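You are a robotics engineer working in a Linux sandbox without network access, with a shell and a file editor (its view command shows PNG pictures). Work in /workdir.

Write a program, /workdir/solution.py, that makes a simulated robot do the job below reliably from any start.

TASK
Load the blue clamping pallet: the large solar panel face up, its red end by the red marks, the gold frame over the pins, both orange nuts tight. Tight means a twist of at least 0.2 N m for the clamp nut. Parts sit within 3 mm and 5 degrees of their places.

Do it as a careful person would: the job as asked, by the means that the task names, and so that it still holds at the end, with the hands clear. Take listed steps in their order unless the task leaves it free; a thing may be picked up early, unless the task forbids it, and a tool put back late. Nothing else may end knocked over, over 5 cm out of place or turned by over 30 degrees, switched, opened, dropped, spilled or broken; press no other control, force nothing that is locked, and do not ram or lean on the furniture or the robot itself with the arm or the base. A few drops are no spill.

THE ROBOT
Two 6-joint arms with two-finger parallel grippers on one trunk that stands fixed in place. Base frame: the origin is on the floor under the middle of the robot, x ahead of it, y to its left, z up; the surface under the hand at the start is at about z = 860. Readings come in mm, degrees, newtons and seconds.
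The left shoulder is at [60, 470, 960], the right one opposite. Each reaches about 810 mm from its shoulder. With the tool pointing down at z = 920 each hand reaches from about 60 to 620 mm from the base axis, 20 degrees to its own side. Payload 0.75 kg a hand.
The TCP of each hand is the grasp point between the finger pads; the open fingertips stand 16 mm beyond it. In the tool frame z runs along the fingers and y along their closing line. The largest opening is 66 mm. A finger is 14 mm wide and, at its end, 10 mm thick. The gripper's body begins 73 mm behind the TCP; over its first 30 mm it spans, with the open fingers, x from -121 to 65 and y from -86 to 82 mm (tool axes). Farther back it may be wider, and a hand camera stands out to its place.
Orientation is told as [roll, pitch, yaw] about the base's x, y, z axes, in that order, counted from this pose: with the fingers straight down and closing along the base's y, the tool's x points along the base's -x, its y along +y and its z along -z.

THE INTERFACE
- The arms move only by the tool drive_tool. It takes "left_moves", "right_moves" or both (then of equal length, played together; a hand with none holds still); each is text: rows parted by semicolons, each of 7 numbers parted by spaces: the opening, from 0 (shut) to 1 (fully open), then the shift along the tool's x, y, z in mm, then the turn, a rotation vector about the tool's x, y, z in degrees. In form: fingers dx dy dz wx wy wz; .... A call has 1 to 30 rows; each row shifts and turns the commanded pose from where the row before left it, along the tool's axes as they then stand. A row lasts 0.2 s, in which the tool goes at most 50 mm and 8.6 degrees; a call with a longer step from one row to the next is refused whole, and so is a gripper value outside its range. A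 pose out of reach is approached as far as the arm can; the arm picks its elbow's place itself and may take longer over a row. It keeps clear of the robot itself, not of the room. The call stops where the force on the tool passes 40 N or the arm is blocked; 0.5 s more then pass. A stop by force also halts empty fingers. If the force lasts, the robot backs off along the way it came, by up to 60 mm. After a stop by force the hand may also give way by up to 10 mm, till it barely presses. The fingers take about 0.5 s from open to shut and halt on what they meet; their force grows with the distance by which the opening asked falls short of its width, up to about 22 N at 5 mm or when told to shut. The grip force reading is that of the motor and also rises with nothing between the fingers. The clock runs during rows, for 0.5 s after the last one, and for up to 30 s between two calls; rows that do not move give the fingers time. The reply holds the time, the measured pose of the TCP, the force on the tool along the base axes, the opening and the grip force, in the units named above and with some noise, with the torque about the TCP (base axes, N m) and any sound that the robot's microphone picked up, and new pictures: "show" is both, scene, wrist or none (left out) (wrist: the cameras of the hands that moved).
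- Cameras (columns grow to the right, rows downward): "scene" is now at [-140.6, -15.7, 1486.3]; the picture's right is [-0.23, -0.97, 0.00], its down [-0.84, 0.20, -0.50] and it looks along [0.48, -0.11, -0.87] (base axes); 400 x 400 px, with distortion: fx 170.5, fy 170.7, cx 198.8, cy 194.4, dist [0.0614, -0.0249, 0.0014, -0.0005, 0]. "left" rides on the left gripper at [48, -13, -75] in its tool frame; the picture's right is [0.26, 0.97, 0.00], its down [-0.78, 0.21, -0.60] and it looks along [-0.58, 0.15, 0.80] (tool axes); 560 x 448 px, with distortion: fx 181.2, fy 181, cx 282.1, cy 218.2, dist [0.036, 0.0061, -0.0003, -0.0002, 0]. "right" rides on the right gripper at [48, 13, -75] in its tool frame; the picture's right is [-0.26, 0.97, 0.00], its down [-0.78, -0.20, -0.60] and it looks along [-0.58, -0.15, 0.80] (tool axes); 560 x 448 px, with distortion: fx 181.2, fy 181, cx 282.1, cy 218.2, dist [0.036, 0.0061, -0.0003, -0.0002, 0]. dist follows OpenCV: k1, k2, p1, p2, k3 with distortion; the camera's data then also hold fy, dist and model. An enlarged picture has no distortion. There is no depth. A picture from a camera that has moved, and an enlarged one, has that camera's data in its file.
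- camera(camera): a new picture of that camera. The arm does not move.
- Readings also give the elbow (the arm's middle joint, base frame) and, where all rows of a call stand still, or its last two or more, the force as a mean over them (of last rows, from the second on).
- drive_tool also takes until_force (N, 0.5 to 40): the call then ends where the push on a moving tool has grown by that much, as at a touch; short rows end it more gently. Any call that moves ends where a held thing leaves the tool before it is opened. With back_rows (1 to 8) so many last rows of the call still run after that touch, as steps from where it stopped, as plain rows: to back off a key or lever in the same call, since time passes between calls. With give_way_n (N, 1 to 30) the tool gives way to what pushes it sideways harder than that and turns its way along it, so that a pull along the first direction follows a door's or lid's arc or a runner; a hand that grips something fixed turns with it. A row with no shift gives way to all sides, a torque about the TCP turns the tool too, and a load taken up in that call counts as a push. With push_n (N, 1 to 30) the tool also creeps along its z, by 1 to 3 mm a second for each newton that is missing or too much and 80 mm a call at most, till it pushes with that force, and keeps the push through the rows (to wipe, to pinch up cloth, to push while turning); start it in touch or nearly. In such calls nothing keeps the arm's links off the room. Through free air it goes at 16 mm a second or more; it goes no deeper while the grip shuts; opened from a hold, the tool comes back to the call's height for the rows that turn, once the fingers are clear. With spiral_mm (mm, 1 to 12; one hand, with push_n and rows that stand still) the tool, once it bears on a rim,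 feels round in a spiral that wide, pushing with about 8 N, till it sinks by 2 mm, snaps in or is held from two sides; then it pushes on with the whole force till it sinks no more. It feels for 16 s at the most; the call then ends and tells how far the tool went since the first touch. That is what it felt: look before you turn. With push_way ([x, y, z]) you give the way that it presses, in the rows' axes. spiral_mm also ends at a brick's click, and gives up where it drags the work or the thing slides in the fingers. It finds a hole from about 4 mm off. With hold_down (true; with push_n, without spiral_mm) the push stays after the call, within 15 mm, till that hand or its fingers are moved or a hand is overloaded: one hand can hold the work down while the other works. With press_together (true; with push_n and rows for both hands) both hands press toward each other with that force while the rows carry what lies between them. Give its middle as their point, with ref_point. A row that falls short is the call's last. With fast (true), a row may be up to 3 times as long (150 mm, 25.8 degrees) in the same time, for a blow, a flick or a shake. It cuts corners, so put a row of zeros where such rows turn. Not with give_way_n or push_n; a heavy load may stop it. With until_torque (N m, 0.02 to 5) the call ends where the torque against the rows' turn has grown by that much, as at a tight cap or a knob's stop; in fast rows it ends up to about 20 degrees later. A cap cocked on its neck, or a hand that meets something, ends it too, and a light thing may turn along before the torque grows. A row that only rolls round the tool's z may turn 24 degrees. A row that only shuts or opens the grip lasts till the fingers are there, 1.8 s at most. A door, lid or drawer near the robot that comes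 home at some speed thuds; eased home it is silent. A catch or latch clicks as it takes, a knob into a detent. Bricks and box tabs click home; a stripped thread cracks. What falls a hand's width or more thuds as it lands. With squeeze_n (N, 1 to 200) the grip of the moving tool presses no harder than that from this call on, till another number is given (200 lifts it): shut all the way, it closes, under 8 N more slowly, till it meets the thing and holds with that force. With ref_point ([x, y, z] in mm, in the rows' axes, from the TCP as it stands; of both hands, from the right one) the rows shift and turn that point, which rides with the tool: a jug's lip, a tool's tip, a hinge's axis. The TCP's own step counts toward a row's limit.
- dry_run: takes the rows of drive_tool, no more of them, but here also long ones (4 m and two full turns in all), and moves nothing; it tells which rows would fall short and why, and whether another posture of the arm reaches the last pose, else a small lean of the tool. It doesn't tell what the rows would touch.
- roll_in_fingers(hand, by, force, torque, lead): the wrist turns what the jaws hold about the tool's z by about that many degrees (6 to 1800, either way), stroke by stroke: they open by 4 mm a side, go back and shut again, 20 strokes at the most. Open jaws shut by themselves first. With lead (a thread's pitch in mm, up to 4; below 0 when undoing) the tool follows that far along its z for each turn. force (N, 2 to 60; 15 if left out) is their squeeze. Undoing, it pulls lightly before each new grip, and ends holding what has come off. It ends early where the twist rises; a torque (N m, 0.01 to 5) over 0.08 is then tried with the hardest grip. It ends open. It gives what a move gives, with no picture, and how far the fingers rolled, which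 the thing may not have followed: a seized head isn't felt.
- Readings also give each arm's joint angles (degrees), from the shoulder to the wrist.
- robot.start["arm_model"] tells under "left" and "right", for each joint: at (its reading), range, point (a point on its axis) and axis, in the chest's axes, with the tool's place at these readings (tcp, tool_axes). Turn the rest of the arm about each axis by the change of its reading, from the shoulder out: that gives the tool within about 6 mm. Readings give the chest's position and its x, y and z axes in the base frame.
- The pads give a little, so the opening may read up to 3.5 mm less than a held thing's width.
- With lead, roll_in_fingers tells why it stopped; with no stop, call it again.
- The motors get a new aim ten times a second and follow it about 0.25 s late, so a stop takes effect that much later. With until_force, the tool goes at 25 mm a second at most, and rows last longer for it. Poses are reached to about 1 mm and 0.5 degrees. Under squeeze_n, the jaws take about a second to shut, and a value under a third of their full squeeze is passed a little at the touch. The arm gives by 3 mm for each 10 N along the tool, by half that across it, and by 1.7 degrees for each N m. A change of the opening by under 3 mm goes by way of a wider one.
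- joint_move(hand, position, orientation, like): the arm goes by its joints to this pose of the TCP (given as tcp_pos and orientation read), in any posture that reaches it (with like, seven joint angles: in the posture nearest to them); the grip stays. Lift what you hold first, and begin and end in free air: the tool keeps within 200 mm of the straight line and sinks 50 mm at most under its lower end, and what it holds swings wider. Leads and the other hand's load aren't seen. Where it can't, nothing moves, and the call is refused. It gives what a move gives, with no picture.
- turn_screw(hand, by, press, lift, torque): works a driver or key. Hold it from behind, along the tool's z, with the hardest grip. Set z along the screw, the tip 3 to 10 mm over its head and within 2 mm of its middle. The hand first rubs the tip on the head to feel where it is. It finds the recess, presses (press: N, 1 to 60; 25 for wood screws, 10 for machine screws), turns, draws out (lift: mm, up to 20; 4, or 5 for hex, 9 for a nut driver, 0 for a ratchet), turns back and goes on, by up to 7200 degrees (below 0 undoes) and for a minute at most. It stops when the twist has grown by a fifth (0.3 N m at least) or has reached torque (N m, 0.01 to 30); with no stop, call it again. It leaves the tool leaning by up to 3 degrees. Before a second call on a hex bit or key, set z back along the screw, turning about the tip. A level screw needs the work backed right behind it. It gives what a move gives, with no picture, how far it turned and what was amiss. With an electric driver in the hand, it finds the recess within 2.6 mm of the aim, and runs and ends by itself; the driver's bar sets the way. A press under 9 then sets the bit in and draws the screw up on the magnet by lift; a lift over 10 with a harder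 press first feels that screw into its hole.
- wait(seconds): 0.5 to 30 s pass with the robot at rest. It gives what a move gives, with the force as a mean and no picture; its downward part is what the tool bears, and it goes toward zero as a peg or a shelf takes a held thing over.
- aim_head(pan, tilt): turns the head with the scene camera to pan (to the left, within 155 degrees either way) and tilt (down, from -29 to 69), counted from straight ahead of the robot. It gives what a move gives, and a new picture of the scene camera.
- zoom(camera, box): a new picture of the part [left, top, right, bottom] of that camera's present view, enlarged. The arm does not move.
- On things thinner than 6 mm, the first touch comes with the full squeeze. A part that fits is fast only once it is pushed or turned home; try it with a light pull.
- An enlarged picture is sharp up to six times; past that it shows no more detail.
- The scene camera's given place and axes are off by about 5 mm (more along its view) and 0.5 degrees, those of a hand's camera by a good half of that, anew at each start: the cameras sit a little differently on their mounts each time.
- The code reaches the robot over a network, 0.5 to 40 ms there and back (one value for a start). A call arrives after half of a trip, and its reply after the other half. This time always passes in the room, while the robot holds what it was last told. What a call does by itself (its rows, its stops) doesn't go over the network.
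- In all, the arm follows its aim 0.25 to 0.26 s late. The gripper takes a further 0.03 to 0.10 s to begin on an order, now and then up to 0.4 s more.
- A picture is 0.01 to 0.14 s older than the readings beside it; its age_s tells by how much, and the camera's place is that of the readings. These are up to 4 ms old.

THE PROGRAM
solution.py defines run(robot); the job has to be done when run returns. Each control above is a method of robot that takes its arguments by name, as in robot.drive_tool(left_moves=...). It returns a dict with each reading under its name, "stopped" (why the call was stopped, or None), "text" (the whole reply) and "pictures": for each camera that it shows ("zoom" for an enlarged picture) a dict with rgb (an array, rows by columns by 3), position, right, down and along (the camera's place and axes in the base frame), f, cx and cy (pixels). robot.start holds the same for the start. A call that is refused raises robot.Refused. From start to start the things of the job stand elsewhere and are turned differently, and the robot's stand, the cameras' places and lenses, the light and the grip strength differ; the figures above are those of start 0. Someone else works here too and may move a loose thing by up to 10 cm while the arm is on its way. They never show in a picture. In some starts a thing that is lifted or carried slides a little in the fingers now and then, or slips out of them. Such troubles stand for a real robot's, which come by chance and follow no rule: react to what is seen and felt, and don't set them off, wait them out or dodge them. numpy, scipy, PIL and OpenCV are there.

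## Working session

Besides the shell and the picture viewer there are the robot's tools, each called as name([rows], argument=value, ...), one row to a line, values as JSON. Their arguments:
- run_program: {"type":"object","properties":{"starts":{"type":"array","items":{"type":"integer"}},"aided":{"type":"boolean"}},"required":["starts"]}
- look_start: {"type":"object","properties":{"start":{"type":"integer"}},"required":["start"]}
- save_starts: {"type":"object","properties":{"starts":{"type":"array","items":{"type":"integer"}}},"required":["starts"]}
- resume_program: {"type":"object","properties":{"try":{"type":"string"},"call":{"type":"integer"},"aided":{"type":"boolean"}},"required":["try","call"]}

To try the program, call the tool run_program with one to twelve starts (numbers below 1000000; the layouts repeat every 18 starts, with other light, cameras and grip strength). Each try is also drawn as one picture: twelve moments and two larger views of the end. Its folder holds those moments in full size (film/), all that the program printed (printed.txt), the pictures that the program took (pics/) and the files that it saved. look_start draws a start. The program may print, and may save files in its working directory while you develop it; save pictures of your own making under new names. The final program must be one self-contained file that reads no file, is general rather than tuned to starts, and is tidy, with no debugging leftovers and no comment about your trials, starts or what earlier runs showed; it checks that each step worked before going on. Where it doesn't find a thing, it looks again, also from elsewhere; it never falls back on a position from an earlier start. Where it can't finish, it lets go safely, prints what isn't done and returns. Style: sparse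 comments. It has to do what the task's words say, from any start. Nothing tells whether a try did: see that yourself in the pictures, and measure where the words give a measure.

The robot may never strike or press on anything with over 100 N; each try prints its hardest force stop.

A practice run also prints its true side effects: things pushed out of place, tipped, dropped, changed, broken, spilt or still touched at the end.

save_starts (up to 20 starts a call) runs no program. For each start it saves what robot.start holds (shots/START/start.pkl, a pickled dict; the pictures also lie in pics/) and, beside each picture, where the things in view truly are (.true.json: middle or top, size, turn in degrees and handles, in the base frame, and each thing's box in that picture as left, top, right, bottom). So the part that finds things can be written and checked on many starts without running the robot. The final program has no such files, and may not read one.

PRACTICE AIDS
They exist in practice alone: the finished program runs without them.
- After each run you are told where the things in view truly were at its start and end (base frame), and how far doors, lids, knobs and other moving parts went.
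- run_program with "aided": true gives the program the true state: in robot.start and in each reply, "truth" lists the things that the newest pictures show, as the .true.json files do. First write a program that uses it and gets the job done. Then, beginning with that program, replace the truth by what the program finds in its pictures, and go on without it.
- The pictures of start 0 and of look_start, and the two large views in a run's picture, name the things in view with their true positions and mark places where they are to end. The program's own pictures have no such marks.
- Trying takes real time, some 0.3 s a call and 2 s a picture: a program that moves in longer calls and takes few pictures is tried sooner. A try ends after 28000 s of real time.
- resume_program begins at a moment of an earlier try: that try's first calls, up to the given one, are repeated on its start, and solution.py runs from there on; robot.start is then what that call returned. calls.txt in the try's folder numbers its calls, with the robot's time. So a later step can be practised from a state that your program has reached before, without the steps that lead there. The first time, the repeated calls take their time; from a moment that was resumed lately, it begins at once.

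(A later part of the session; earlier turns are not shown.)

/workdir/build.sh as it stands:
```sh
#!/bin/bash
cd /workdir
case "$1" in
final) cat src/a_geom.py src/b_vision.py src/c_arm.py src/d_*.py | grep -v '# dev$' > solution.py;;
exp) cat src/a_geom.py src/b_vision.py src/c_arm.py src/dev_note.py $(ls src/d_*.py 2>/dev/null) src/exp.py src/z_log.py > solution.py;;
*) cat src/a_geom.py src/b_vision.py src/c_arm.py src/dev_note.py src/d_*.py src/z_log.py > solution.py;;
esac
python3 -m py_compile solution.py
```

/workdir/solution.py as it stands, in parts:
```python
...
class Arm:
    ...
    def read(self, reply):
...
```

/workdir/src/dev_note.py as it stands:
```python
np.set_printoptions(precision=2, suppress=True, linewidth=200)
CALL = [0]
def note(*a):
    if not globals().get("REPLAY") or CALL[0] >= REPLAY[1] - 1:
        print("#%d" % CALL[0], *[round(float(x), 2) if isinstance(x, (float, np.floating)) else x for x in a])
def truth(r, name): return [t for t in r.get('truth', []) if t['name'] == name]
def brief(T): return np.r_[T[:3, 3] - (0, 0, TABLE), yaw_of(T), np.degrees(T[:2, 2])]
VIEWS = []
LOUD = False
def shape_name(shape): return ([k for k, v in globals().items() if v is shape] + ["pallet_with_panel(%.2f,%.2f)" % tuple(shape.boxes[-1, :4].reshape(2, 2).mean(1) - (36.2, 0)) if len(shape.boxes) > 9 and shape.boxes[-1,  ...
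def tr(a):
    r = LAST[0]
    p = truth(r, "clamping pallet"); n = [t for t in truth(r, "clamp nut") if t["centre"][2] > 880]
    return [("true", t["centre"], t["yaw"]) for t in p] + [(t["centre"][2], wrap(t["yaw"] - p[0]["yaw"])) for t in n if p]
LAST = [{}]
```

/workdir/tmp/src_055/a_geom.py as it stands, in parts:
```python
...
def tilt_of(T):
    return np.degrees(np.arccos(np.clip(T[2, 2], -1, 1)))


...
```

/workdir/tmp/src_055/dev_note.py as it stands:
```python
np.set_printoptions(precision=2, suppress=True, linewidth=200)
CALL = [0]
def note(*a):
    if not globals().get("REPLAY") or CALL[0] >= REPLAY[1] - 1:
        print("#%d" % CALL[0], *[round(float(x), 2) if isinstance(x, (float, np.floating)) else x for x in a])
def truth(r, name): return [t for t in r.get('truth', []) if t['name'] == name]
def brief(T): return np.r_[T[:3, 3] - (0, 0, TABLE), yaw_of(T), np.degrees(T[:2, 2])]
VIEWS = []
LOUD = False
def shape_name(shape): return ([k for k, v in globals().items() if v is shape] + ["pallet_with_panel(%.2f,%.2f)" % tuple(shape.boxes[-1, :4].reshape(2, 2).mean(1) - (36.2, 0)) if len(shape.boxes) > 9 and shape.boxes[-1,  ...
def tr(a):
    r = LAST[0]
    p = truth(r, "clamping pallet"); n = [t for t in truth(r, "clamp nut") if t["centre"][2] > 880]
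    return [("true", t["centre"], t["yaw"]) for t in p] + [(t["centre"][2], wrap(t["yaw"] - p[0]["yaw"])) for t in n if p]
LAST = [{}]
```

```bash
cd /workdir && cat src/d_3_job.py
```

```text
# ---------------------------------------------------------------- the job

FIRM = (3, 3, 1, 0.5, 0.5, 2)
STROKE, NUT_GRIP = 160.0, 6.0
PITCH, LEAD_IN, NUT_CLEARANCE = 1.0, 1.25, 0.25
ENOUGH_TORQUE = (0.34, 0.33, 0.31, 0.3, 0.29, 0.28, 0.27, 0.26, 0.25, 0.24, 0.23, 0.22)


class Job:
    def __init__(self, robot):
        self.arms = {hand: Arm(robot, hand) for hand in SIDE}
        self.bench = Bench(robot)
        self.plan = Planner(self.bench)
        self.arm = self.home = None
        self.surveyed = self.inspected = False

    # -------- seeing

    def calibrate(self):
        for arm in self.arms.values():
            arm.park()
            found = [arm.find_camera()]
            for yaw in (-60, 20):
                if found[-1][0] < 0.85:
                    arm.move(upright(330, 330 * SIDE[arm.hand], 1010, yaw * SIDE[arm.hand]))
                    found.append(arm.find_camera())
            arm.mount = max(found, key=lambda f: f[0])[1]
            arm.park()

    def survey(self):
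        """Find all that is not yet on the pallet: from the head, and failing that from the hands."""
        bench = self.bench
        for arm in self.arms.values():
            arm.park()
        self.arm, self.inspected = None, False
        missing = bench.survey(bench.scene_views(0, 50), bench.parts)
        for arm in self.arms.values():
            arm.controls = bench.front + BENCH_DEPTH + 25
        for pan, tilt in ((-15, 56), (15, 44)):
            if missing:
                missing = bench.survey(bench.scene_views(pan, tilt), missing)
        if missing and bench.pallet not in missing:
            missing = self.hunt(missing)
        if missing:
            raise Trouble("the %s cannot be found" % missing[0].name)
        self.surveyed = True
        if bench.right is None:
            bench.right = min(part.footprint()[:, 1].min() for part in bench.loose()) - 22

    def hunt(self, missing):
        """Look over the bench with the hands' cameras, which catch other glare. Tells what is still missing."""
        x, last = self.bench.front + BENCH_DEPTH / 2 - 20, 0 if missing[0].T is None else missing[0].T[1, 3]
        for hand in sorted(SIDE, key=lambda hand: -last * SIDE[hand]):
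            for y in sorted(SIDE[hand] * np.array([-60, 110, 280, 450]), key=lambda y: abs(y - last)):
                if missing:
                    arm = self.use(hand)
                    self.face((x, y), height=160, back=100)
                    missing = self.bench.survey([arm.view(corners((x - 160, x + 160, y - 160, y + 160, TABLE, TABLE)))], missing)
        return missing

    def picture(self, *parts, margin=0.0):
        arm = self.arm
        if arm.held:
            self.bench.put(arm.held, arm.at @ arm.held_at)
        points = np.vstack([carry(part.T, part.shape.corners) for part in parts])
        return arm.view(np.vstack([points + (x, y, 0) for x in (-margin, margin) for y in (-margin, margin)]))

    def see(self, part, view=None, reach=0.0, doubt=None, anyhow=False):
        """Measure a part with the working hand's camera, searching within `reach` of where it was, and at any height and tilt if asked."""
        arm, bench = self.arm, self.bench
        view = view or self.picture(part, margin=0.6 * reach)
        if arm.held not in (None, part):
            view = view.without(arm.held.solids())
        guesses = [part.T]
        if reach:
            places = bench.seek(part, [view], around(part.T, reach), [part.T[2, 3]], yaw_of(part.T) + np.arange(-16, 17, 4))
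            guesses += [pose(T[:3, 3], turn((0, 0, yaw_of(T) - yaw_of(part.T))) @ part.T[:3, :3]) for T in places]
        if anyhow:
            places = bench.seek(part, [view], around(part.T, reach), TABLE + np.arange(0, 31, 10), yaw_of(part.T) + np.arange(-16, 17, 4))
            guesses += part.leaning(places)
        fit = bench.fit(part, [view], guesses, doubt)
        if fit is None:
            raise Trouble("the %s is not where it was" % part.name)
        lies_flat = part.dragged and not arm.held and not doubt and fit.share > 0.7 and part.T[2, 3] < TABLE + 5
        bench.put(part, arm.level(fit.T) if lies_flat else fit.T)
        if part is arm.held:
            arm.held_at = inv(arm.at) @ part.T

    def face(self, place, aside=0.0, height=110.0, back=70.0):
        """Bring the camera to where it shows all round a place."""
        way = place - shoulder(self.arm.hand)[:2]
        self.arm.opening = 1.0
        self.arm.hover(upright(*place, TABLE + height, np.degrees(np.arctan2(way[1], way[0]))) @ flat(back, aside, 0))

    def use(self, hand):
        """Make this arm the working one: the other goes aside, and this one takes its bearings on the pallet."""
        arm, pallet = self.arms[hand], self.bench.pallet
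        if self.arm is not arm:
            if self.arm:
                self.arm.park()
            self.arm, sightings = arm, []
            for aside in (-45, 45) if arm.doubt[5, 5] > 1 else (0,):
                self.face(pallet.T[:2, 3], aside)
                self.see(pallet, reach=45)
                self.see(pallet)
                sightings.append(arm.sighting(pallet.T))
            arm.correct(lambda offsets: (sightings[0](offsets) - sightings[-1](offsets))[:2, 3], (0.7, 0.7))
            self.bench.put(pallet, sightings[-1](arm.offsets))
            if self.home is None:
                self.home = place_of(pallet.T)
            note("USE", hand, arm.offsets, np.sqrt(np.diag(arm.doubt)), brief(pallet.T))  # dev
        return arm

    def inspect(self, part):
        """Measure how a part lies on others, such as the board: the room for the fingers depends on it."""
        board = self.bench.board
        self.use("right" if part.T[1, 3] < 40 else "left")
        self.face(part.T[:2, 3])
        try:
            self.see(part, reach=40, anyhow=True)
        except Trouble:
            self.face(part.T[:2, 3], 60 * SIDE[self.arm.hand])
            self.see(part, reach=40, anyhow=True)
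        self.see(part)
        if board.T is not None and np.linalg.norm(board.T[:2, 3] - part.T[:2, 3]) < 170:
            view = self.picture(board, margin=20).without(part.solids())
            guesses = self.bench.seek(board, [view], around(board.T, 35), [TABLE], yaw_of(board.T) + np.arange(-8, 9, 2))
            fit = self.bench.fit(board, [view], [board.T, *guesses])
            board.T = fit.T if fit else board.T
        self.inspected = True

    # -------- handling

    def approach(self, part, hand, k):
        """Bring the open fingers close over a part, set for its k-th grip."""
        arm, grip = self.use(hand), part.grips[k]
        note("TAKE", part.name, hand, k, untwist(grip @ pose((0, 0, TIP), DOWN)))  # dev
        arm.opening = part.opening / OPENING
        arm.hover(part.T @ grip)
        self.see(part, reach=35, anyhow=part.shape is PANEL_BACK)
        if overreach(hand, part.T @ grip) > FULL_STRETCH - EASY_STRETCH or self.plan.taking(part)[list(SIDE).index(hand), k] > BARRED + 200:
            raise Misfit("the %s needs another grip" % part.name)
        for above in (28, 14):
            if arm.lower(part.T @ grip, above):
                raise Trouble("the fingers met something over the %s" % part.name)
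            self.see(part)

    def take(self, part, hand, k):
        """Close the fingers on a part. A grip that fails costs more from then on."""
        part.costs[k] += 5
        self.approach(part, hand, k)
        arm, grip = self.arm, part.grips[k]
        thin = part is self.bench.panel
        arm.lower(part.T @ grip, -4 if thin else 0, 8 if thin else 3)
        note("  down", arm.lack(part.T @ grip), arm.force)  # dev
        if -arm.lack(part.T @ grip)[2] > part.slack + 1.5:
            raise Trouble("the fingers did not get down beside the %s" % part.name)
        for _ in range(4):
            if arm.lack(part.T @ grip)[2] > (4 if thin else 1.5):
                arm.nudge(raised(part.T @ grip, -2 * thin))
        arm.bear(3 if thin else 0)
        arm.fingers(0)
        note("  shut", arm.width, arm.force, arm.lack(part.T @ grip))  # dev
        self.check_grip(part)
        arm.held, arm.held_at = part, inv(arm.at) @ part.T
        part.costs[k] -= 5

    def check_grip(self, part):
        if not self.arm.holds(part):
            raise Trouble("the %s is not held" % part.name)

    def lift(self):
        arm = self.arm
        with contextlib.suppress(Trouble):
            self.see(arm.held, reach=8)
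        arm.rise()
        self.check_grip(arm.held)
        self.see(arm.held)
        note("  held", untwist(inv(arm.held_at) @ pose((0, 0, TIP), DOWN)))  # dev

    def release(self):
        arm, part = self.arm, self.arm.held
        arm.bear(3)
        self.bench.put(part, arm.at @ arm.held_at)
        arm.held = None
        arm.fingers(part.opening)
        arm.rise()

    def lay_down(self):
        """Lay the held part on a free place of the table, from where it can be loaded."""
        arm, grip = self.arm, inv(self.arm.held_at)
        target = arm.above(flats(self.plan.best_place(arm.held, arm.hand, grip)) @ grip, TABLE)
        note("LAY", brief(target @ arm.held_at))  # dev
        arm.hover(target)
        arm.lower(target, -3, 8)
        self.release()

    def shift(self, part, hand, k, goal):
        """Bring a part to another place on the table; heavy ones slide there."""
        note("SHIFT", part.name, hand, k, place_of(part.T), goal)  # dev
        planned, dragged = yaw_of(part.T), part.dragged and part.T[2, 3] < TABLE + 5
        self.take(part, hand, k)
        arm = self.arm
        if dragged:
            start = place_of(part.T)
            start[2] = planned + wrap(start[2] - planned)
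            stops = flats(np.linspace(start, goal, 9)) @ inv(flats(start)) @ arm.at
            arm.move(*stops[1:], step=8)
            arm.nudge(stops[-1])
            self.check_grip(part)
            self.release()
        else:
            self.lift()
            self.lay_down()
        self.see(part, reach=20, anyhow=not dragged)

    def slide(self, part):
        """Draw a part out onto the bare table: under the shut fingertips, or with them in its window."""
        hand, lean, way = self.plan.best_slide(part)
        note("SLIDE", part.name, hand, lean, place_of(part.T), way)  # dev
        arm = self.use(hand)
        arm.opening = 1.0
        arm.hover(touch_pose(part, hand, lean))
        self.see(part, reach=20)
        arm.fingers(0)
        if not arm.lower(touch_pose(part, hand, lean), -5, 10):
            raise Trouble("the %s was not felt" % part.name)
        if not part.middle:
            way = way + 12 * unit(way)
        start, steps = raised(arm.at, 0 if part.middle else 2), int(np.linalg.norm(way) / 4) + 1
        arm.trim = np.zeros(6)
        for k in range(1, steps + 1):
            z = min(start[2, 3], arm.at[2, 3]) if part.middle else start[2, 3]
            q = arm.joints_at(shifted(start, way * k / steps + (0, 0, z - start[2, 3])))
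            arm.go([raised(arm.aim_for(q, q - arm.joints), -5 if part.middle else 0)])
            note("   slide", arm.at[:3, 3], arm.force)  # dev
        arm.rise()
        self.surveyed = False

    def align(self, seat, reach=0.0):
        """Measure the held part and the pallet in one picture. Tells the tool's goal and how far the part is off its seat."""
        arm, pallet = self.arm, self.bench.pallet
        self.check_grip(arm.held)
        view = self.picture(pallet, arm.held, margin=0.5 * reach)
        self.see(arm.held, self.picture(arm.held) if arm.held in self.bench.nuts else view)
        self.see(pallet, view, reach, (15, 15, 2, 1, 1, 8) if reach else FIRM)
        off = untwist(inv(pallet.T @ seat) @ arm.held.T)
        note("  off", off, arm.force)  # dev
        return pallet.T @ seat @ inv(arm.held_at), off

    def insert(self, seat, entry, play, depth):
        """Lower the held part into its seat. It enters `entry` above it and must come within `depth` of it.
        Where it lands beside the seat, the next try is aimed that much the other way."""
        arm, lead = self.arm, np.zeros(3)
        arm.hover(self.bench.pallet.T @ seat @ inv(arm.held_at))
        target, off = self.align(seat, 25)
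        if overreach(arm.hand, target) > FULL_STRETCH - EASY_STRETCH:
            raise Trouble("the pallet is out of reach")
        for above in (entry + 13, entry + 5):
            arm.lower(target, above)
            target, off = self.align(seat)
        for _ in range(7):
            arm.lower(shifted(target, lead), -4, entry + 8)
            target, off = self.align(seat)
            if off[2] < depth and np.abs(off[:2]).max() < play:
                return
            lead[:2] = np.clip(lead[:2] + 0.8 * arm.lack(target)[:2], -3, 3)
            arm.move(raised(arm.at, max(7, entry + 5 - off[2])), step=5)
            target, off = self.align(seat)
        raise Trouble("the %s does not go into its place" % arm.held.name)

    def off_seat(self, part, seat):
        """How far a part that was let go on the pallet is off its seat."""
        pallet = self.bench.pallet
        view = self.picture(pallet)
        self.see(part, self.picture(part) if part in self.bench.nuts else view)
        self.see(pallet, view.without(part.solids()), doubt=FIRM)
        off = untwist(inv(pallet.T @ seat) @ part.T)
        note("  SEATED", part.name, off)  # dev
        return off

    def turn_over(self, panel):
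        """Let a panel that lay face down hang from the fingers just past upright, so that it tips onto its back."""
        arm = self.arm
        tools, costs = self.plan.tipping(panel)
        target = tools[costs[list(SIDE).index(arm.hand)].argmin()]
        over = upright(*target[:3, 3], sum(heading(arm.hand, target)))
        note("TIP", brief(target @ inv(TIPPING)), costs.min(1), brief(target @ arm.held_at))  # dev
        arm.move(raised(arm.at, target[2, 3] - arm.at[2, 3]), over, target, step=15)
        self.check_grip(panel)
        note("  tipping", arm.lack(target), arm.joints, arm.force, *[t for t in truth(LAST[0], "large solar panel")])  # dev
        arm.held, panel.T, self.surveyed = None, target @ inv(TIPPING), False
        arm.fingers(OPENING)
        arm.move(over)

    def place_panel(self, panel):
        """Lay the panel into its nest; where the fingers would meet the pallet first, it drops the last bit."""
        pallet, seat = self.bench.pallet, panel.seats[0]
        tips = corners((-7, 7, -36, 36, TIP, TIP))
        tips = np.vstack([tips, tips * (1, 0.76, 1)])
        stands = excess(pallet.depth(carry(pallet.T @ seat @ inv(self.arm.held_at), tips)).max(), 0)
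        note("  stands", stands)  # dev
        self.insert(raised(seat, stands), 2, 1.3, 1.5)
        self.release()
        off = self.off_seat(panel, seat)
        if np.abs(off[:3]).max() < 1.6 and np.abs(off[3:5]).max() < 1.3 and abs(off[5]) < 3:
            panel.seat, panel.done, pallet.shape = seat, True, pallet_with_panel(*off[:2])

    def place_frame(self, frame):
        seat = frame.seats[0]
        self.insert(seat, 15, 2.5, 3)
        self.release()
        if np.abs(self.off_seat(frame, seat)).max() < 2.5:
            frame.seat, frame.done, self.bench.pallet.shape = seat, True, PALLET_WITH_FRAME

    def place_nut(self, nut):
        """Set the held nut on a stud, the camera looking along the pallet and the wrist free to turn on."""
        arm, seat = self.arm, self.bench.open_seats(nut)[0]
        twisted = heading(arm.hand, self.bench.pallet.T @ seat @ pose(R=DOWN))[1]
        arm.held_at = pose(arm.held_at[:3, 3], DOWN)
        self.insert(seat @ flat(0, 0, 0, (twisted + 25) % 180 - 25 - twisted), 0, 1.8, 1.5)
        nut.seat = raised(seat, -LEAD_IN)
        self.screw(nut)

    # -------- the nuts

    def nut_gap(self, nut):
        """The height of a nut on its stud over the frame. The pallet may have swung round with it."""
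        pallet = self.bench.pallet
        self.see(nut, reach=8)
        lies, stud = nut.T, carry(pallet.T, nut.seat[:3, 3])
        turns = [flat(*lies[:2, 3], stud[2], by) @ pose(-stud) @ pallet.T for by in (0, -7, -14, -21, -28)]
        fit = self.bench.fit(pallet, [self.picture(pallet, margin=20)], turns, (5, 5, 2, 0.5, 0.5, 4), 0.75)
        if fit is None:
            raise Trouble("the pallet is not where it was")
        self.bench.put(pallet, fit.T)
        nut.T = lies
        x, y, z = carry(inv(pallet.T), lies[:3, 3])
        note("  nut at", x, y, z, brief(pallet.T), *tr(self.arm))  # dev
        if np.hypot(x - nut.seat[0, 3], y) > 4:
            raise Trouble("the nut is not on its stud")
        return z - FRAME_TOP

    def wind_back(self, nut, wrist):
        """Open the fingers and turn them back, well over the frame."""
        arm = self.arm
        arm.bear()
        arm.fingers(nut.opening)
        arm.move(arm.above(arm.at, self.bench.pallet.T[2, 3] + FRAME_TOP + 10))
        arm.roll(wrist - arm.joints[5])

    def regrip(self, nut, height):
        """Close the open fingers on a nut again, with their tips at this height."""
        arm = self.arm
        target = upright(*nut.T[:2, 3], height + TIP, sum(heading(arm.hand, arm.at)))
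        arm.settle(target, (1, 1, 1.5))
        arm.fingers(0)
        note("  regrip", arm.lack(target))  # dev
        self.check_grip(nut)

    def screw(self, nut):
        """Run the gripped nut down its stud by counted turns. It stops just short of the frame, which thus stays level,
        and the loose pallet does not turn with it."""
        arm, gap, snug = self.arm, nut.seat[2, 3] - FRAME_TOP, False
        arm.held = None
        for stroke in range(14):
            arm.bear(8 if gap > 4.5 else 5)
            while gap > NUT_CLEARANCE + 0.02 and arm.joints[5] < STROKE - 5 and not snug:
                by = min(STROKE - arm.joints[5], 360 * (gap - NUT_CLEARANCE) / PITCH, 360 if gap > 2.5 else 40)
                gap -= PITCH * by / 360
                nut.seat = flat(nut.seat[0, 3], 0, FRAME_TOP + gap)
                arm.roll(by)
                snug = gap < 2.5 and arm.torque > 0.19
                note("   run", gap, arm.torque) if gap < 2.5 else 0  # dev
            self.wind_back(nut, -STROKE)
            gap = max(gap, self.nut_gap(nut) - 1.6)
            if gap < NUT_CLEARANCE + 0.1 or snug and gap < 2.5:
                nut.down = True
                arm.rise()
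                return
            self.regrip(nut, self.bench.pallet.T[2, 3] + FRAME_TOP + NUT_GRIP + 0.5 * gap)
            if stroke >= 4 and gap > 3.2:
                arm.held, arm.held_at, nut.seat = nut, inv(arm.at) @ nut.T, None
                raise Trouble("the nut does not take the thread")
        raise Trouble("the nut does not run down")

    def brace(self, nut, hand):
        """Keep the pallet from turning with the other hand, its fingers round the other nut. Tells that arm."""
        pallet, other = self.bench.pallet, next(name for name in SIDE if name != hand)
        twin = next(each for each in self.bench.nuts if each is not nut)
        self.use(hand)
        stands = pallet.T
        arm = self.use(other)
        grip = inv(twin.seat) @ braces(nut)[self.plan.bracing(nut, pallet.T)[list(SIDE).index(other)].argmin()]
        arm.opening = 1.0
        arm.hover(raised(twin.T @ grip, 45))
        for above in (40, 20):
            arm.lower(twin.T @ grip, above)
            guesses = [twin.T @ flat(x, y, 0) for x, y in ((0, 0), (-4, 0), (4, 0), (0, -4), (0, 4))]
            fit = self.bench.fit(twin, [self.picture(twin, margin=8)], guesses, (4, 4, 3, 0.2, 0.2, 0.2))
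            twin.T = fit.T if fit and fit.share > 0.7 else twin.T
        arm.lower(twin.T @ grip, 0, 3)
        arm.settle(twin.T @ grip, 2)
        note("  BRACE", other, arm.lack(twin.T @ grip), arm.force)  # dev
        self.straddle(arm, twin)
        self.arm = self.arms[hand]
        self.bench.put(pallet, stands)
        return arm

    def straddle(self, arm, nut):
        """Feel that a nut is between the fingers, then give it a little play, so that the arms do not strain against each other."""
        arm.fingers(0)
        note("  straddle", arm.width)  # dev
        if not arm.holds(nut):
            raise Trouble("the pallet is not held")
        arm.fingers(arm.width + 5)

    def twist(self, nut, last, widths):
        """Turn the gripped nut by steps till the wrist is at `last`, or the nut stalls and the fingers ride up from its
        flats onto its corners. The torque counts only while the fingertips are clear of the frame."""
        arm, torques, narrowest = self.arm, [0.0], np.inf
        arm.bear(4)
        while arm.joints[5] < last - 5 and len(torques) < 50 and np.mean(torques[-3:]) < 0.38:
            arm.roll(min(last - arm.joints[5], 6 if max(nut.torque, *torques) > 0.15 else 20))
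            note("   twist", "%.0f T %.2f w %.1f h %.1f" % (arm.joints[5], arm.torque - np.median(arm.idle_torques), arm.width, arm.at[2, 3] - TIP - nut.T[2, 3]), *tr(arm))  # dev
            if arm.at[2, 3] - TIP < nut.T[2, 3] + 2.5:
                return
            torques.append(arm.torque - np.median(arm.idle_torques))
            widths.append(arm.width)
            nut.torque = max(nut.torque, np.mean(torques[-2:]))
            narrowest = min(narrowest, arm.width)
            if narrowest < min(widths) + 0.35 and arm.width > narrowest + 0.19:
                nut.stalls += nut.torque > 0.15
                return
            if torques[-1] > 0.15:
                last = min(last, arm.joints[5] + 70)

    def tighten(self, nut, hand, k):
        """Twist a nut tight while the other hand steadies the pallet, keeping the gripper's long side away from that hand."""
        holder = self.brace(nut, hand)
        self.approach(nut, hand, k)
        arm, widths, anchor = self.arm, [], nut.T[:2, 3]
        toward = yaw_of(self.bench.pallet.T) + (180 if nut.seat[0, 3] > 0 else 0)
        facing = wrap(arm.joints[5] + sum(heading(hand, arm.at)) - toward)
        first, last = np.clip((facing - 300, facing - 60) if facing > 0 else (facing + 60, facing + 300), -STROKE, STROKE)
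        for stroke in range(20):
            self.wind_back(nut, first - 10)
            if stroke:
                self.straddle(holder, nut)
            for _ in range(2):
                arm.roll(5)
                arm.idle_torques.append(arm.torque)
            self.see(nut, reach=6)
            self.regrip(nut, nut.T[2, 3] + NUT_GRIP)
            for _ in range(3):
                if np.linalg.norm(anchor - arm.at[:2, 3]) > 3:
                    arm.nudge(shifted(arm.at, np.r_[anchor - arm.at[:2, 3], 0]))
            nut.T = shifted(nut.T, np.r_[arm.at[:2, 3] - nut.T[:2, 3], 0])
            self.twist(nut, last, widths)
            note("TIGHT", nut.torque, nut.stalls, np.median(arm.idle_torques), arm.at[:2, 3] - anchor)  # dev
            if nut.torque > ENOUGH_TORQUE[min(nut.stalls, len(ENOUGH_TORQUE) - 1)]:
                nut.done = True
                self.hands_off()
                return
        raise Trouble("the nut does not come tight")

    # -------- the order of the work

    def pending(self):
        """The parts that are still to be loaded, in their order."""
        bench = self.bench
        if all(nut.down for nut in bench.nuts):
            nuts = sorted(bench.nuts, key=lambda nut: self.plan.loading(nut).min())
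        else:
            nuts = sorted(bench.nuts, key=lambda nut: (nut.down, nut.seat is None, np.linalg.norm(nut.T[:2, 3] - bench.pallet.T[:2, 3])))
        return [part for part in (bench.panel, bench.frame, *nuts) if not part.done]

    def load(self, part, hand, k):
        """The part's next step, with this hand and grip."""
        if part.down:
            self.tighten(part, hand, k)
            return
        self.take(part, hand, k)
        if part.seat is not None:
            self.screw(part)
        else:
            self.lift()
            {PANEL: self.place_panel, PANEL_BACK: self.turn_over, FRAME: self.place_frame, NUT: self.place_nut}[part.shape](part)

    def prepare(self, part, later):
        """Move the pallet or the part, so that one grip reaches both the part and its seat."""
        move = self.plan.next_move(part, later)
        if move:
            self.shift(*move)
        elif part.seat is None:
            self.slide(part)
        else:
            raise Trouble("the pallet cannot be brought within reach")

    def bring_home(self):
        """Slide the pallet back toward where it stood. Tells whether it is as near as it can be brought."""
        def away(poses):
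            turned = wrap(np.degrees(np.arctan2(poses[..., 1, 0], poses[..., 0, 0])) - self.home[2])
            return np.hypot(np.linalg.norm(poses[..., :2, 3] - self.home[:2], axis=-1), 1.5 * turned)

        pallet = self.bench.pallet
        if away(pallet.T) < 32:
            return True
        best, hand, k, goal = self.plan.best_move(pallet, lambda poses: 5 * away(poses))
        if hand is None or away(flats(goal)) > away(pallet.T) - 10:
            return True
        self.shift(pallet, hand, k, goal)
        return False

    def advance(self):
        """Do the next piece of the job. Tells whether any was left."""
        bench = self.bench
        if not self.surveyed:
            self.survey()
        parts = self.pending()
        if not parts:
            return not self.bring_home()
        part = parts[0]
        if part.seat is None and not self.inspected:
            self.inspect(part)
        cost = self.plan.loading(part)
        if cost.min() < BARRED:
            hand, k = np.unravel_index(cost.argmin(), cost.shape)
            self.load(part, list(SIDE)[hand], part.seating[k])
        else:
            self.prepare(part, parts[1:])
        return True

    def hands_off(self):
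        """Open the fingers and take the hands aside, the working one first."""
        for arm in sorted(self.arms.values(), key=lambda arm: arm is not self.arm):
            arm.held = None
            if not arm.parked:
                for step in (arm.bear, lambda: arm.fingers(max(arm.width + 9, 38)), arm.rise, arm.park):
                    with contextlib.suppress(Trouble, arm.robot.Refused):
                        step()
        self.arm = None

    def let_go(self):
        """After a trouble: lay down what the hand carries, and take the hands away."""
        arm = self.arm
        with contextlib.suppress(Trouble):
            if arm and arm.held and arm.held.seat is None and (arm.at @ arm.held_at)[2, 3] > TABLE + 5:
                self.bench.put(arm.held, arm.at @ arm.held_at)
                self.check_grip(arm.held)
                self.lay_down()
        self.hands_off()


def run(robot):
    job = Job(robot)
    bench, troubles = job.bench, []
    job.calibrate()
    for _ in range(70):
        try:
            if len(troubles) > 24 or not job.advance():
                break
        except (Trouble, robot.Refused, ValueError, cv2.error) as trouble:
            note("TROUBLE", trouble if isinstance(trouble, Trouble) else "CRASH " + __import__("traceback").format_exc())  # dev
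            troubles.append(trouble)
            job.surveyed &= isinstance(trouble, Misfit)
            job.let_go()
    job.hands_off()
    left = [part.name for part in (bench.panel, bench.frame, *bench.nuts) if not part.done]
    if left:
        print("Not done: %s. Last trouble: %s." % (", ".join(left), troubles[-1] if troubles else "too many moves"))
    else:
        print("The pallet is loaded and both nuts are tight.")
```

```bash
cd /workdir && ./build.sh final && python3 -c "
import ast,sys
src=open('solution.py').read()
t=ast.parse(src)
import builtins
names={n.id for n in ast.walk(t) if isinstance(n,ast.Name) and isinstance(n.ctx,ast.Load)}
defs={n.id for n in ast.walk(t) if isinstance(n,ast.Name) and isinstance(n.ctx,ast.Store)}|{n.name for n in ast.walk(t) if isinstance(n,(ast.FunctionDef,ast.ClassDef))}|{a.arg for n in ast.walk(t) if isinstance(n,ast.arguments) for a in n.args+n.kwonlyargs+([n.vararg] if n.vararg else [])+([n.kwarg] if n.kwarg else [])}|{(a.asname or a.name).split('.')[0] for n in ast.walk(t) if isinstance(n,(ast.Import,ast.ImportFrom)) for a in n.names}|{n.name for n in ast.walk(t) if isinstance(n,ast.ExceptHandler)}
print('undefined',names-defs-set(dir(builtins)))
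top={n.name for n in ast.walk(t) if isinstance(n,(ast.FunctionDef,ast.ClassDef))}|{x.id for n in t.body if isinstance(n,ast.Assign) for y in n.targets for x in ast.walk(y) if isinstance(x,ast.Name)}
used=names|{n.attr for n in ast.walk(t) if isinstance(n,ast.Attribute)}
print('unused',top-used)
"; grep -n "note\|truth\|open(" solution.py | head; wc solution.py; cp solution.py tmp/final_059.py
```

```text
undefined set()
unused {'__init__', 'run', 'tilt_of'}
 1650 10155 81568 solution.py
```

```bash
cd /workdir && grep -n "tilt_of" src/*.py *.py tmp/*.py | head; cat src/a_geom.py src/c_arm.py
```

```text
src/a_geom.py:88:def tilt_of(T):
sa.py:20:                out.append('%s %s yaw %d tilt %d/%d'%(p.name,np.round(p.T[:3,3]-t['centre']+(0,0,{'pallet':18,'frame':4,'panel':1.5}[p.name])).astype(int),wrap(yaw_of(p.T)-t['yaw']+(180 if p.name=='panel' else 0)),tilt_of(p.T),t['tilt']))
solution.py:88:def tilt_of(T):
sv.py:13:            print('   ',p.name,(p.T[:2,3]-t['centre'][:2]).round(0),round(p.T[2,3]-860),round(wrap(yaw_of(p.T)-t['yaw'])),round(tilt_of(p.T)-t['tilt']),end=';')
tmp/final_050.py:88:def tilt_of(T):
tmp/final_059.py:88:def tilt_of(T):
"""Load the clamping pallet: solar panel, clamp frame, two nuts."""
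import contextlib
import copy
import functools
import itertools

import cv2
import numpy as np
from scipy.spatial.transform import Rotation

TABLE = 860.0
TIP = 16.0
OPENING = 66.0
SIDE = {"left": 1, "right": -1}
DOWN = np.diag([-1.0, 1.0, -1.0])


class Trouble(Exception):
    pass


class Misfit(Trouble):
    """A closer look showed that the plan does not fit; nothing has been touched."""


# ---------------------------------------------------------------- geometry

def turn(vec):
    return Rotation.from_rotvec(vec, degrees=True).as_matrix()


def rotvec(R):
    return Rotation.from_matrix(R[:3, :3]).as_rotvec(degrees=True)


def pose(p=(0, 0, 0), R=None):
    T = np.eye(4)
    T[:3, 3] = p
    if R is not None:
        T[:3, :3] = R
    return T


def flat(x, y, z, yaw=0.0):
    return pose((x, y, z), turn((0, 0, yaw)))


def flats(places):
    """Poses on the table from an array of (x, y, yaw)."""
    T = np.tile(flat(0, 0, TABLE), places.shape[:-1] + (1, 1))
    cos, sin = np.cos(np.radians(places[..., 2])), np.sin(np.radians(places[..., 2]))
    T[..., 0, 0], T[..., 0, 1], T[..., 1, 0], T[..., 1, 1], T[..., :2, 3] = cos, -sin, sin, cos, places[..., :2]
    return T


def place_of(T):
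    return np.r_[T[:2, 3], yaw_of(T)]


def twist(v):
    return pose(v[:3], turn(v[3:]))


def untwist(T):
    return np.r_[T[:3, 3], rotvec(T)]


def inv(T):
    return pose(-T[:3, :3].T @ T[:3, 3], T[:3, :3].T)


def carry(T, points):
    return np.asarray(points, float) @ T[:3, :3].T + T[:3, 3]


def carry_all(poses, points):
    return points @ np.swapaxes(poses[..., :3, :3], -1, -2) + poses[..., None, :3, 3]


def shifted(T, by):
    return pose(T[:3, 3] + by, T[:3, :3])


def yaw_of(T):
    return np.degrees(np.arctan2(T[1, 0], T[0, 0]))


def tilt_of(T):
    return np.degrees(np.arccos(np.clip(T[2, 2], -1, 1)))


def wrap(angle):
    return (angle + 180) % 360 - 180


def excess(value, limit):
    return np.maximum(value - limit, 0)


def unit(v):
    return v / np.maximum(np.linalg.norm(v, axis=-1, keepdims=True), 1e-9)


def corners(box):
    return np.array(list(itertools.product(box[0:2], box[2:4], box[4:6])), float)



# ---------------------------------------------------------------- the arms

UPPER_ARM, FOREARM, HAND = np.hypot(60, 300), 300.0, 200.0
FLANGE = np.array([[0, 0, 1.0], [0, 1, 0], [-1, 0, 0]])
EASY_STRETCH, FULL_STRETCH = 578.0, 597.0
CLEAR, CLEAR_OF_CONTROLS = TABLE + 56, TABLE + 98


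def shoulder(hand):
    return np.array([60.0, 470 * SIDE[hand], 960])


def forward(hand, q):
    upper = turn((0, 0, q[0])) @ turn((0, q[1], 0))
    fore = upper @ turn((0, q[2], 0))
    last = fore @ Rotation.from_euler("XYX", q[3:], degrees=True).as_matrix()
    return pose(shoulder(hand) + upper @ (60, 0, 300) + fore @ (FOREARM, 0, 0) + last @ (HAND, 0, 0), last @ FLANGE)


def wrist_place(hand, T):
    return T[..., :3, 3] - HAND * T[..., :3, 2] - shoulder(hand)


def arm_slopes(wrist):
    """How steeply the upper arm and the forearm rise, in radians."""
    d = np.minimum(np.linalg.norm(wrist, axis=-1), UPPER_ARM + FOREARM - 3)
    rise = np.arctan2(wrist[..., 2], np.linalg.norm(wrist[..., :2], axis=-1))
    return (rise + np.arccos((UPPER_ARM ** 2 + d ** 2 - FOREARM ** 2) / (2 * UPPER_ARM * d)),
            rise - np.arccos((FOREARM ** 2 + d ** 2 - UPPER_ARM ** 2) / (2 * FOREARM * d)))


def joints_for(hand, T):
    x, y, _ = wrist_place(hand, T)
    upper, fore = arm_slopes(wrist_place(hand, T))
    swing, lift, pitch = np.degrees([np.arctan2(y, x), np.arctan2(300, 60) - upper, -fore])
    wrist = (turn((0, 0, swing)) @ turn((0, pitch, 0))).T @ T[:3, :3] @ FLANGE.T
    return np.r_[swing, lift, pitch - lift, Rotation.from_matrix(wrist).as_euler("XYX", degrees=True)]


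def heading(hand, T):
    """The tool's yaw as (direction of the arm, twist of the wrist against it)."""
    wrist = wrist_place(hand, T)
    swing = np.degrees(np.arctan2(wrist[..., 1], wrist[..., 0]))
    yaw = np.degrees(np.arctan2(-T[..., 1, 0] - T[..., 0, 1], T[..., 1, 1] - T[..., 0, 0]))
    return swing, wrap(yaw - swing)


def overreach(hand, T):
    """How far tool poses lie beyond the arm's easy range; below zero within it. The wrist must stay bent."""
    wrist, along = wrist_place(hand, T), T[..., :3, 2]
    out, stretch = unit(wrist[..., :2]), np.linalg.norm(wrist, axis=-1)
    forward_lean, side_lean = (out * along[..., :2]).sum(-1), out[..., 0] * along[..., 1] - out[..., 1] * along[..., 0]
    slope = arm_slopes(wrist)[1]
    bend = forward_lean * np.sin(slope) - along[..., 2] * np.cos(slope) + 0.8 * np.abs(side_lean)
    return np.max([stretch - EASY_STRETCH, 2 * (np.abs(heading(hand, T)[1]) - 160), -200 * (forward_lean + 0.42), 200 * (0.3 - bend)], 0)


def within_reach(hand, T):
    wrist = wrist_place(hand, T)
    over = excess(np.linalg.norm(wrist[:2]), np.sqrt(FULL_STRETCH ** 2 - wrist[2] ** 2))
    return shifted(T, np.r_[-over * unit(wrist[:2]), 0])


def softness(hand, q):
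    """How far each joint's command must lead it: against gravity, and either way against friction."""
    reach = np.linalg.norm(carry(forward(hand, q), (0, 0, -30))[:2] - shoulder(hand)[:2])
    return np.array([0, -0.003 * reach, -0.3, 0, 0, 0]), np.array([0.12, 0.0018 * reach, 0.35, 0.12, 0.2, 0.12])


def upright(x, y, z, yaw):
    return pose((x, y, z), turn((0, 0, yaw)) @ DOWN)


def raised(T, by):
    return shifted(T, (0, 0, by))


class Arm:
    """One arm. `at` is where the tool really is; `aim` is the commanded pose, in the motors' own reckoning."""

    def __init__(self, robot, hand):
        self.robot, self.hand = robot, hand
        self.offsets = np.zeros(6)
        self.doubt = np.diag(np.square([0.3, 1.0, 1.0, 2.0, 2.0, 3.0]))
        self.mount = nominal_mount(hand)
        self.opening = 1.0
        self.held = self.held_at = None
        self.parked = False
        self.controls = np.inf
        self.trim = np.zeros(6)
        self.idle_torques = [0.05] * 3
        self.reset(robot.start[hand + "_tcp_pos"], 0)

    def reset(self, position, yaw):
        """Go by the joints to an upright pose in the usual posture; the commanded pose is then known."""
        like = self.robot.start[self.hand + "_joint angles"]
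        self.read(self.robot.joint_move(hand=self.hand, position=list(position), orientation=[0, 0, yaw], like=like))
        self.aim = upright(*position, yaw)

    def read(self, reply):
        s = -SIDE[self.hand]
        self.joints = np.array(reply[self.hand + "_joint angles"])[[0, 1, 3, 4, 5, 6]] * (s, 1, 1, s, 1, s) - (0, 0, 90, 0, 0, 0)
        self.at = forward(self.hand, self.joints + self.offsets)
        self.width = reply[self.hand + "_width"]
        self.force = np.array(reply[self.hand + "_ft_force"])
        self.torque = reply[self.hand + "_wrist_torque"][2]
        self.reply = reply

    def sighting(self, T):
        """Where a thing that is now seen at T lies, as a function of the joint offsets."""
        joints, seen = self.joints, inv(self.at) @ T
        return lambda offsets: forward(self.hand, joints + offsets) @ seen

    def correct(self, miss, noise):
        """Change the joint offsets so that miss(offsets) comes nearer to zero, unless it is too large to believe."""
        now = miss(self.offsets)
        slope = np.stack([(miss(self.offsets + 0.01 * e) - now) / 0.01 for e in np.eye(6)], 1)
        self.doubt += np.eye(6) * 0.03 ** 2
        trust = np.linalg.inv(slope @ self.doubt @ slope.T + np.diag(np.square(noise)))
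        if now @ trust @ now < 60:
            gain = self.doubt @ slope.T @ trust
            self.offsets = self.offsets - gain @ now
            self.doubt = self.doubt - gain @ slope @ self.doubt
            self.read(self.reply)

    def level(self, T):
        """Correct the joint offsets by a thing seen at T that lies flat on the table."""
        lies = self.sighting(T)
        self.correct(lambda offsets: np.r_[lies(offsets)[2, 3] - TABLE, np.degrees(lies(offsets)[:2, 2])], (0.6, 0.4, 0.4))
        return lies(self.offsets)

    def send(self, aims, **options):
        """Command these poses one after the other."""
        self.parked = False
        for k in range(0, len(aims), 30):
            rows = []
            for aim in aims[k:k + 30]:
                rows.append(" ".join("%.3f" % v for v in (self.opening, *untwist(inv(self.aim) @ aim))))
                self.aim = aim
            self.read(self.robot.drive_tool(**{self.hand + "_moves": ";".join(rows)}, **options))
            if self.reply["stopped"]:
                note("stopped", self.hand, self.reply["stopped"], self.at[:3, 3], self.force)  # dev
                self.aim = forward(self.hand, self.joints)
                raise Trouble("the %s arm was stopped: %s" % (self.hand, self.reply["stopped"]))
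            if np.linalg.norm(forward(self.hand, self.joints)[:3, 3] - self.aim[:3, 3]) > 65:
                raise Trouble("the %s arm does not follow" % self.hand)

    def go(self, aims, step=40):
        self.send([aim for start, end in zip([self.aim, *aims], aims) for aim in self.way(start, end, step, 8.4)])

    def way(self, start, end, step, angle):
        spin = sum(heading(self.hand, end)) - sum(heading(self.hand, start))
        lean = rotvec((turn((0, 0, spin)) @ start[:3, :3]).T @ end[:3, :3])
        shift = end[:3, 3] - start[:3, 3]
        n = int(max(np.linalg.norm(shift) / step, (abs(spin) + np.linalg.norm(lean)) / angle)) + 1
        return [within_reach(self.hand, pose(start[:3, 3] + shift * t, turn((0, 0, spin * t)) @ start[:3, :3] @ turn(lean * t)))
                for t in np.arange(1, n + 1) / n]

    def joints_at(self, T):
        return joints_for(self.hand, within_reach(self.hand, T)) - self.offsets

    def aim_for(self, q, motion):
        """The command that brings the joints to q when they get there by this motion."""
        sag, play = softness(self.hand, q)
        return forward(self.hand, q + sag + self.trim + play * np.clip(wrap(motion) / 0.15, -1, 1))

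    def move(self, *stops, step=25):
        path = [T for start, end in zip([self.at, *stops], stops) for T in self.way(start, end, step, min(7.0, step / 2))]
        joints = np.array([self.joints, *map(self.joints_at, path)])
        self.trim = np.zeros(6)
        self.go([self.aim_for(q, motion) for q, motion in zip(joints[1:], np.diff(joints, axis=0))])

    def above(self, T, level=None):
        """The pose, raised till the fingers and what they hold are over this level, or clear of all that stands there."""
        points = corners((-7, 7, -43, 43, TIP, TIP))
        if self.held:
            points = np.vstack([points, carry(self.held_at, self.held.shape.corners)])
        points = carry(T, points)
        level = level or (CLEAR_OF_CONTROLS if points[:, 0].max() > self.controls else CLEAR)
        return raised(T, excess(level, points[:, 2].min()))

    def rise(self):
        self.move(self.above(self.at), step=12)

    def hover(self, T):
        self.move(self.above(self.at), self.above(T), step=15 if self.held else 25)

    def nudge(self, target, free=False):
        """A short move that also makes up for what the last one fell short; in free air that is a lasting error."""
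        sag, play = softness(self.hand, self.joints)
        aimed = joints_for(self.hand, self.aim)
        lead = wrap(aimed - self.joints) - sag
        self.trim = np.clip(self.trim, lead - play, lead + play)
        if free:
            self.aim, self.trim = forward(self.hand, aimed - self.trim), np.zeros(6)
        q = self.joints_at(target)
        self.go([self.aim_for(q, q - self.joints)], 10)

    def settle(self, target, within):
        """Come to rest this near a target close by."""
        for _ in range(8):
            if (np.abs(self.lack(target)[:3]) < within).all():
                break
            self.nudge(target)
        self.nudge(self.at)

    def lack(self, target):
        return np.r_[target[:3, 3] - self.at[:3, 3], rotvec(target[:3, :3] @ self.at[:3, :3].T)]

    def lower(self, target, above=0.0, feel=0.0):
        """Come down in steps to `above` the target, keeping over it. Tells whether something was touched,
        which is expected only in the last `feel` mm."""
        friction, centring = 4.0, 0 if feel else 4
        for _ in range(45):
            lack = self.lack(target)
            height, aside = -lack[2] - above, np.linalg.norm(lack[:2])
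            note("   low", lack, self.force, self.trim) if LOUD else 0  # dev
            if self.force[2] > friction + (4.5 if height < feel else 12):
                return True
            drop = float(np.clip(height / 3, 1.3, 9)) * (0.4 if aside > 1 + height / 5 else 1)
            if height < 0.6:
                if aside < 2.5 or not centring:
                    return False
                drop, centring = 0.0, centring - 1
            before = self.at[2, 3]
            self.nudge(raised(target, above + height - drop), (height > feel or not feel) and self.force[2] < friction + 2)
            if before - self.at[2, 3] > 0.7 * drop:
                friction = np.clip(self.force[2], friction, friction + 1)
        return True

    def bear(self, depth=0.0):
        """Let the tool float where it is, or bear down by a command so many mm deeper."""
        self.trim = np.zeros(6)
        self.go([raised(self.aim_for(self.joints, np.zeros(6)), -depth)], 10)

    def roll(self, by, sink=0.0):
        n = int(abs(by) / 21) + 1
        self.send([self.aim @ flat(0, 0, sink * k / n, by * k / n) for k in range(1, n + 1)])

    def fingers(self, width):
        self.opening = float(np.clip(width / OPENING, 0, 1))
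        self.go([self.aim] * 3)

    def holds(self, part):
        return -4.5 < self.width - part.width < 2.5

    def park(self):
        if not self.parked:
            self.opening, position, yaw = 1.0, (300, 440 * SIDE[self.hand], 1080), -20 * SIDE[self.hand]
            try:
                self.move(raised(self.at, excess(TABLE + 110, self.at[2, 3])), upright(*position, yaw))
            except Trouble:
                self.reset(position, yaw)
            self.parked = True

    def view(self, points=None):
        """The hand camera's picture with the fingers masked; with points, enlarged round them."""
        if points is None:
            pic = self.robot.camera(camera=self.hand)["pictures"][self.hand]
        else:
            whole = self.robot.start["pictures"][self.hand]
            box = box_round(whole, project(whole, carry(inv(self.at @ self.mount), points)), 3.5)
            pic = self.robot.zoom(camera=self.hand, box=box)["pictures"]["zoom"]
        fingers = [carry(self.at, finger_points(hull, side, self.width)) for side in (1, -1) for hull in FINGER_HULLS]
        view = View(pic, self.at @ self.mount).without(fingers)
        VIEWS.append(dict(pic=pic, at=view.at, tool=self.at, hidden=view.hidden, w=self.width, h=self.hand, fits=[]))  # dev
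        return view

    def find_camera(self):
        """Where the camera sits on the hand, from its picture of the open fingertips. Tells how well they showed."""
        pic = self.robot.zoom(camera=self.hand, box=[170, 120, 390, 295])["pictures"]["zoom"]
        view, tips = View(pic, nominal_mount(self.hand)), FingerTips(self.width)
        fit = max((Fit([view], tips, pose((x, y, 0)), (4, 4, 4, 0.2, 0.2, 0.2), (25, 12, 6, 3, 3))
                   for x in (-8, -4, 0, 4, 8) for y in (-5, 0, 5)), key=lambda f: f.count)
        note("camera", self.hand, (inv(fit.T) @ view.at)[:3, 3], fit.share)  # dev
        return fit.share, inv(fit.T) @ view.at


def box_round(pic, uv, most):
    size = np.array(pic["rgb"].shape[1::-1])
    low, high = np.clip(uv.min(0), 0, size), np.clip(uv.max(0), 0, size)
    span = size * np.clip(((high - low + 12) / size).max(), 1 / most, 1)
    corner = np.clip((low + high - span) / 2, 0, size - span)
    return [int(round(v)) for v in (*corner, *(corner + span))]
```

```bash
cd /workdir && python3 - <<'E'
p='src/a_geom.py'
s=open(p).read()
f='''def tilt_of(T):
    return np.degrees(np.arccos(np.clip(T[2, 2], -1, 1)))


'''
assert f in s
open(p,'w').write(s.replace(f,''))
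open('src/dev_note.py','a').write('\n\n'+f.rstrip()+'\n')
E
./build.sh final && cp solution.py tmp/final_059.py && grep -c tilt_of solution.py; python3 -c "import solution"
```

```text
0
```

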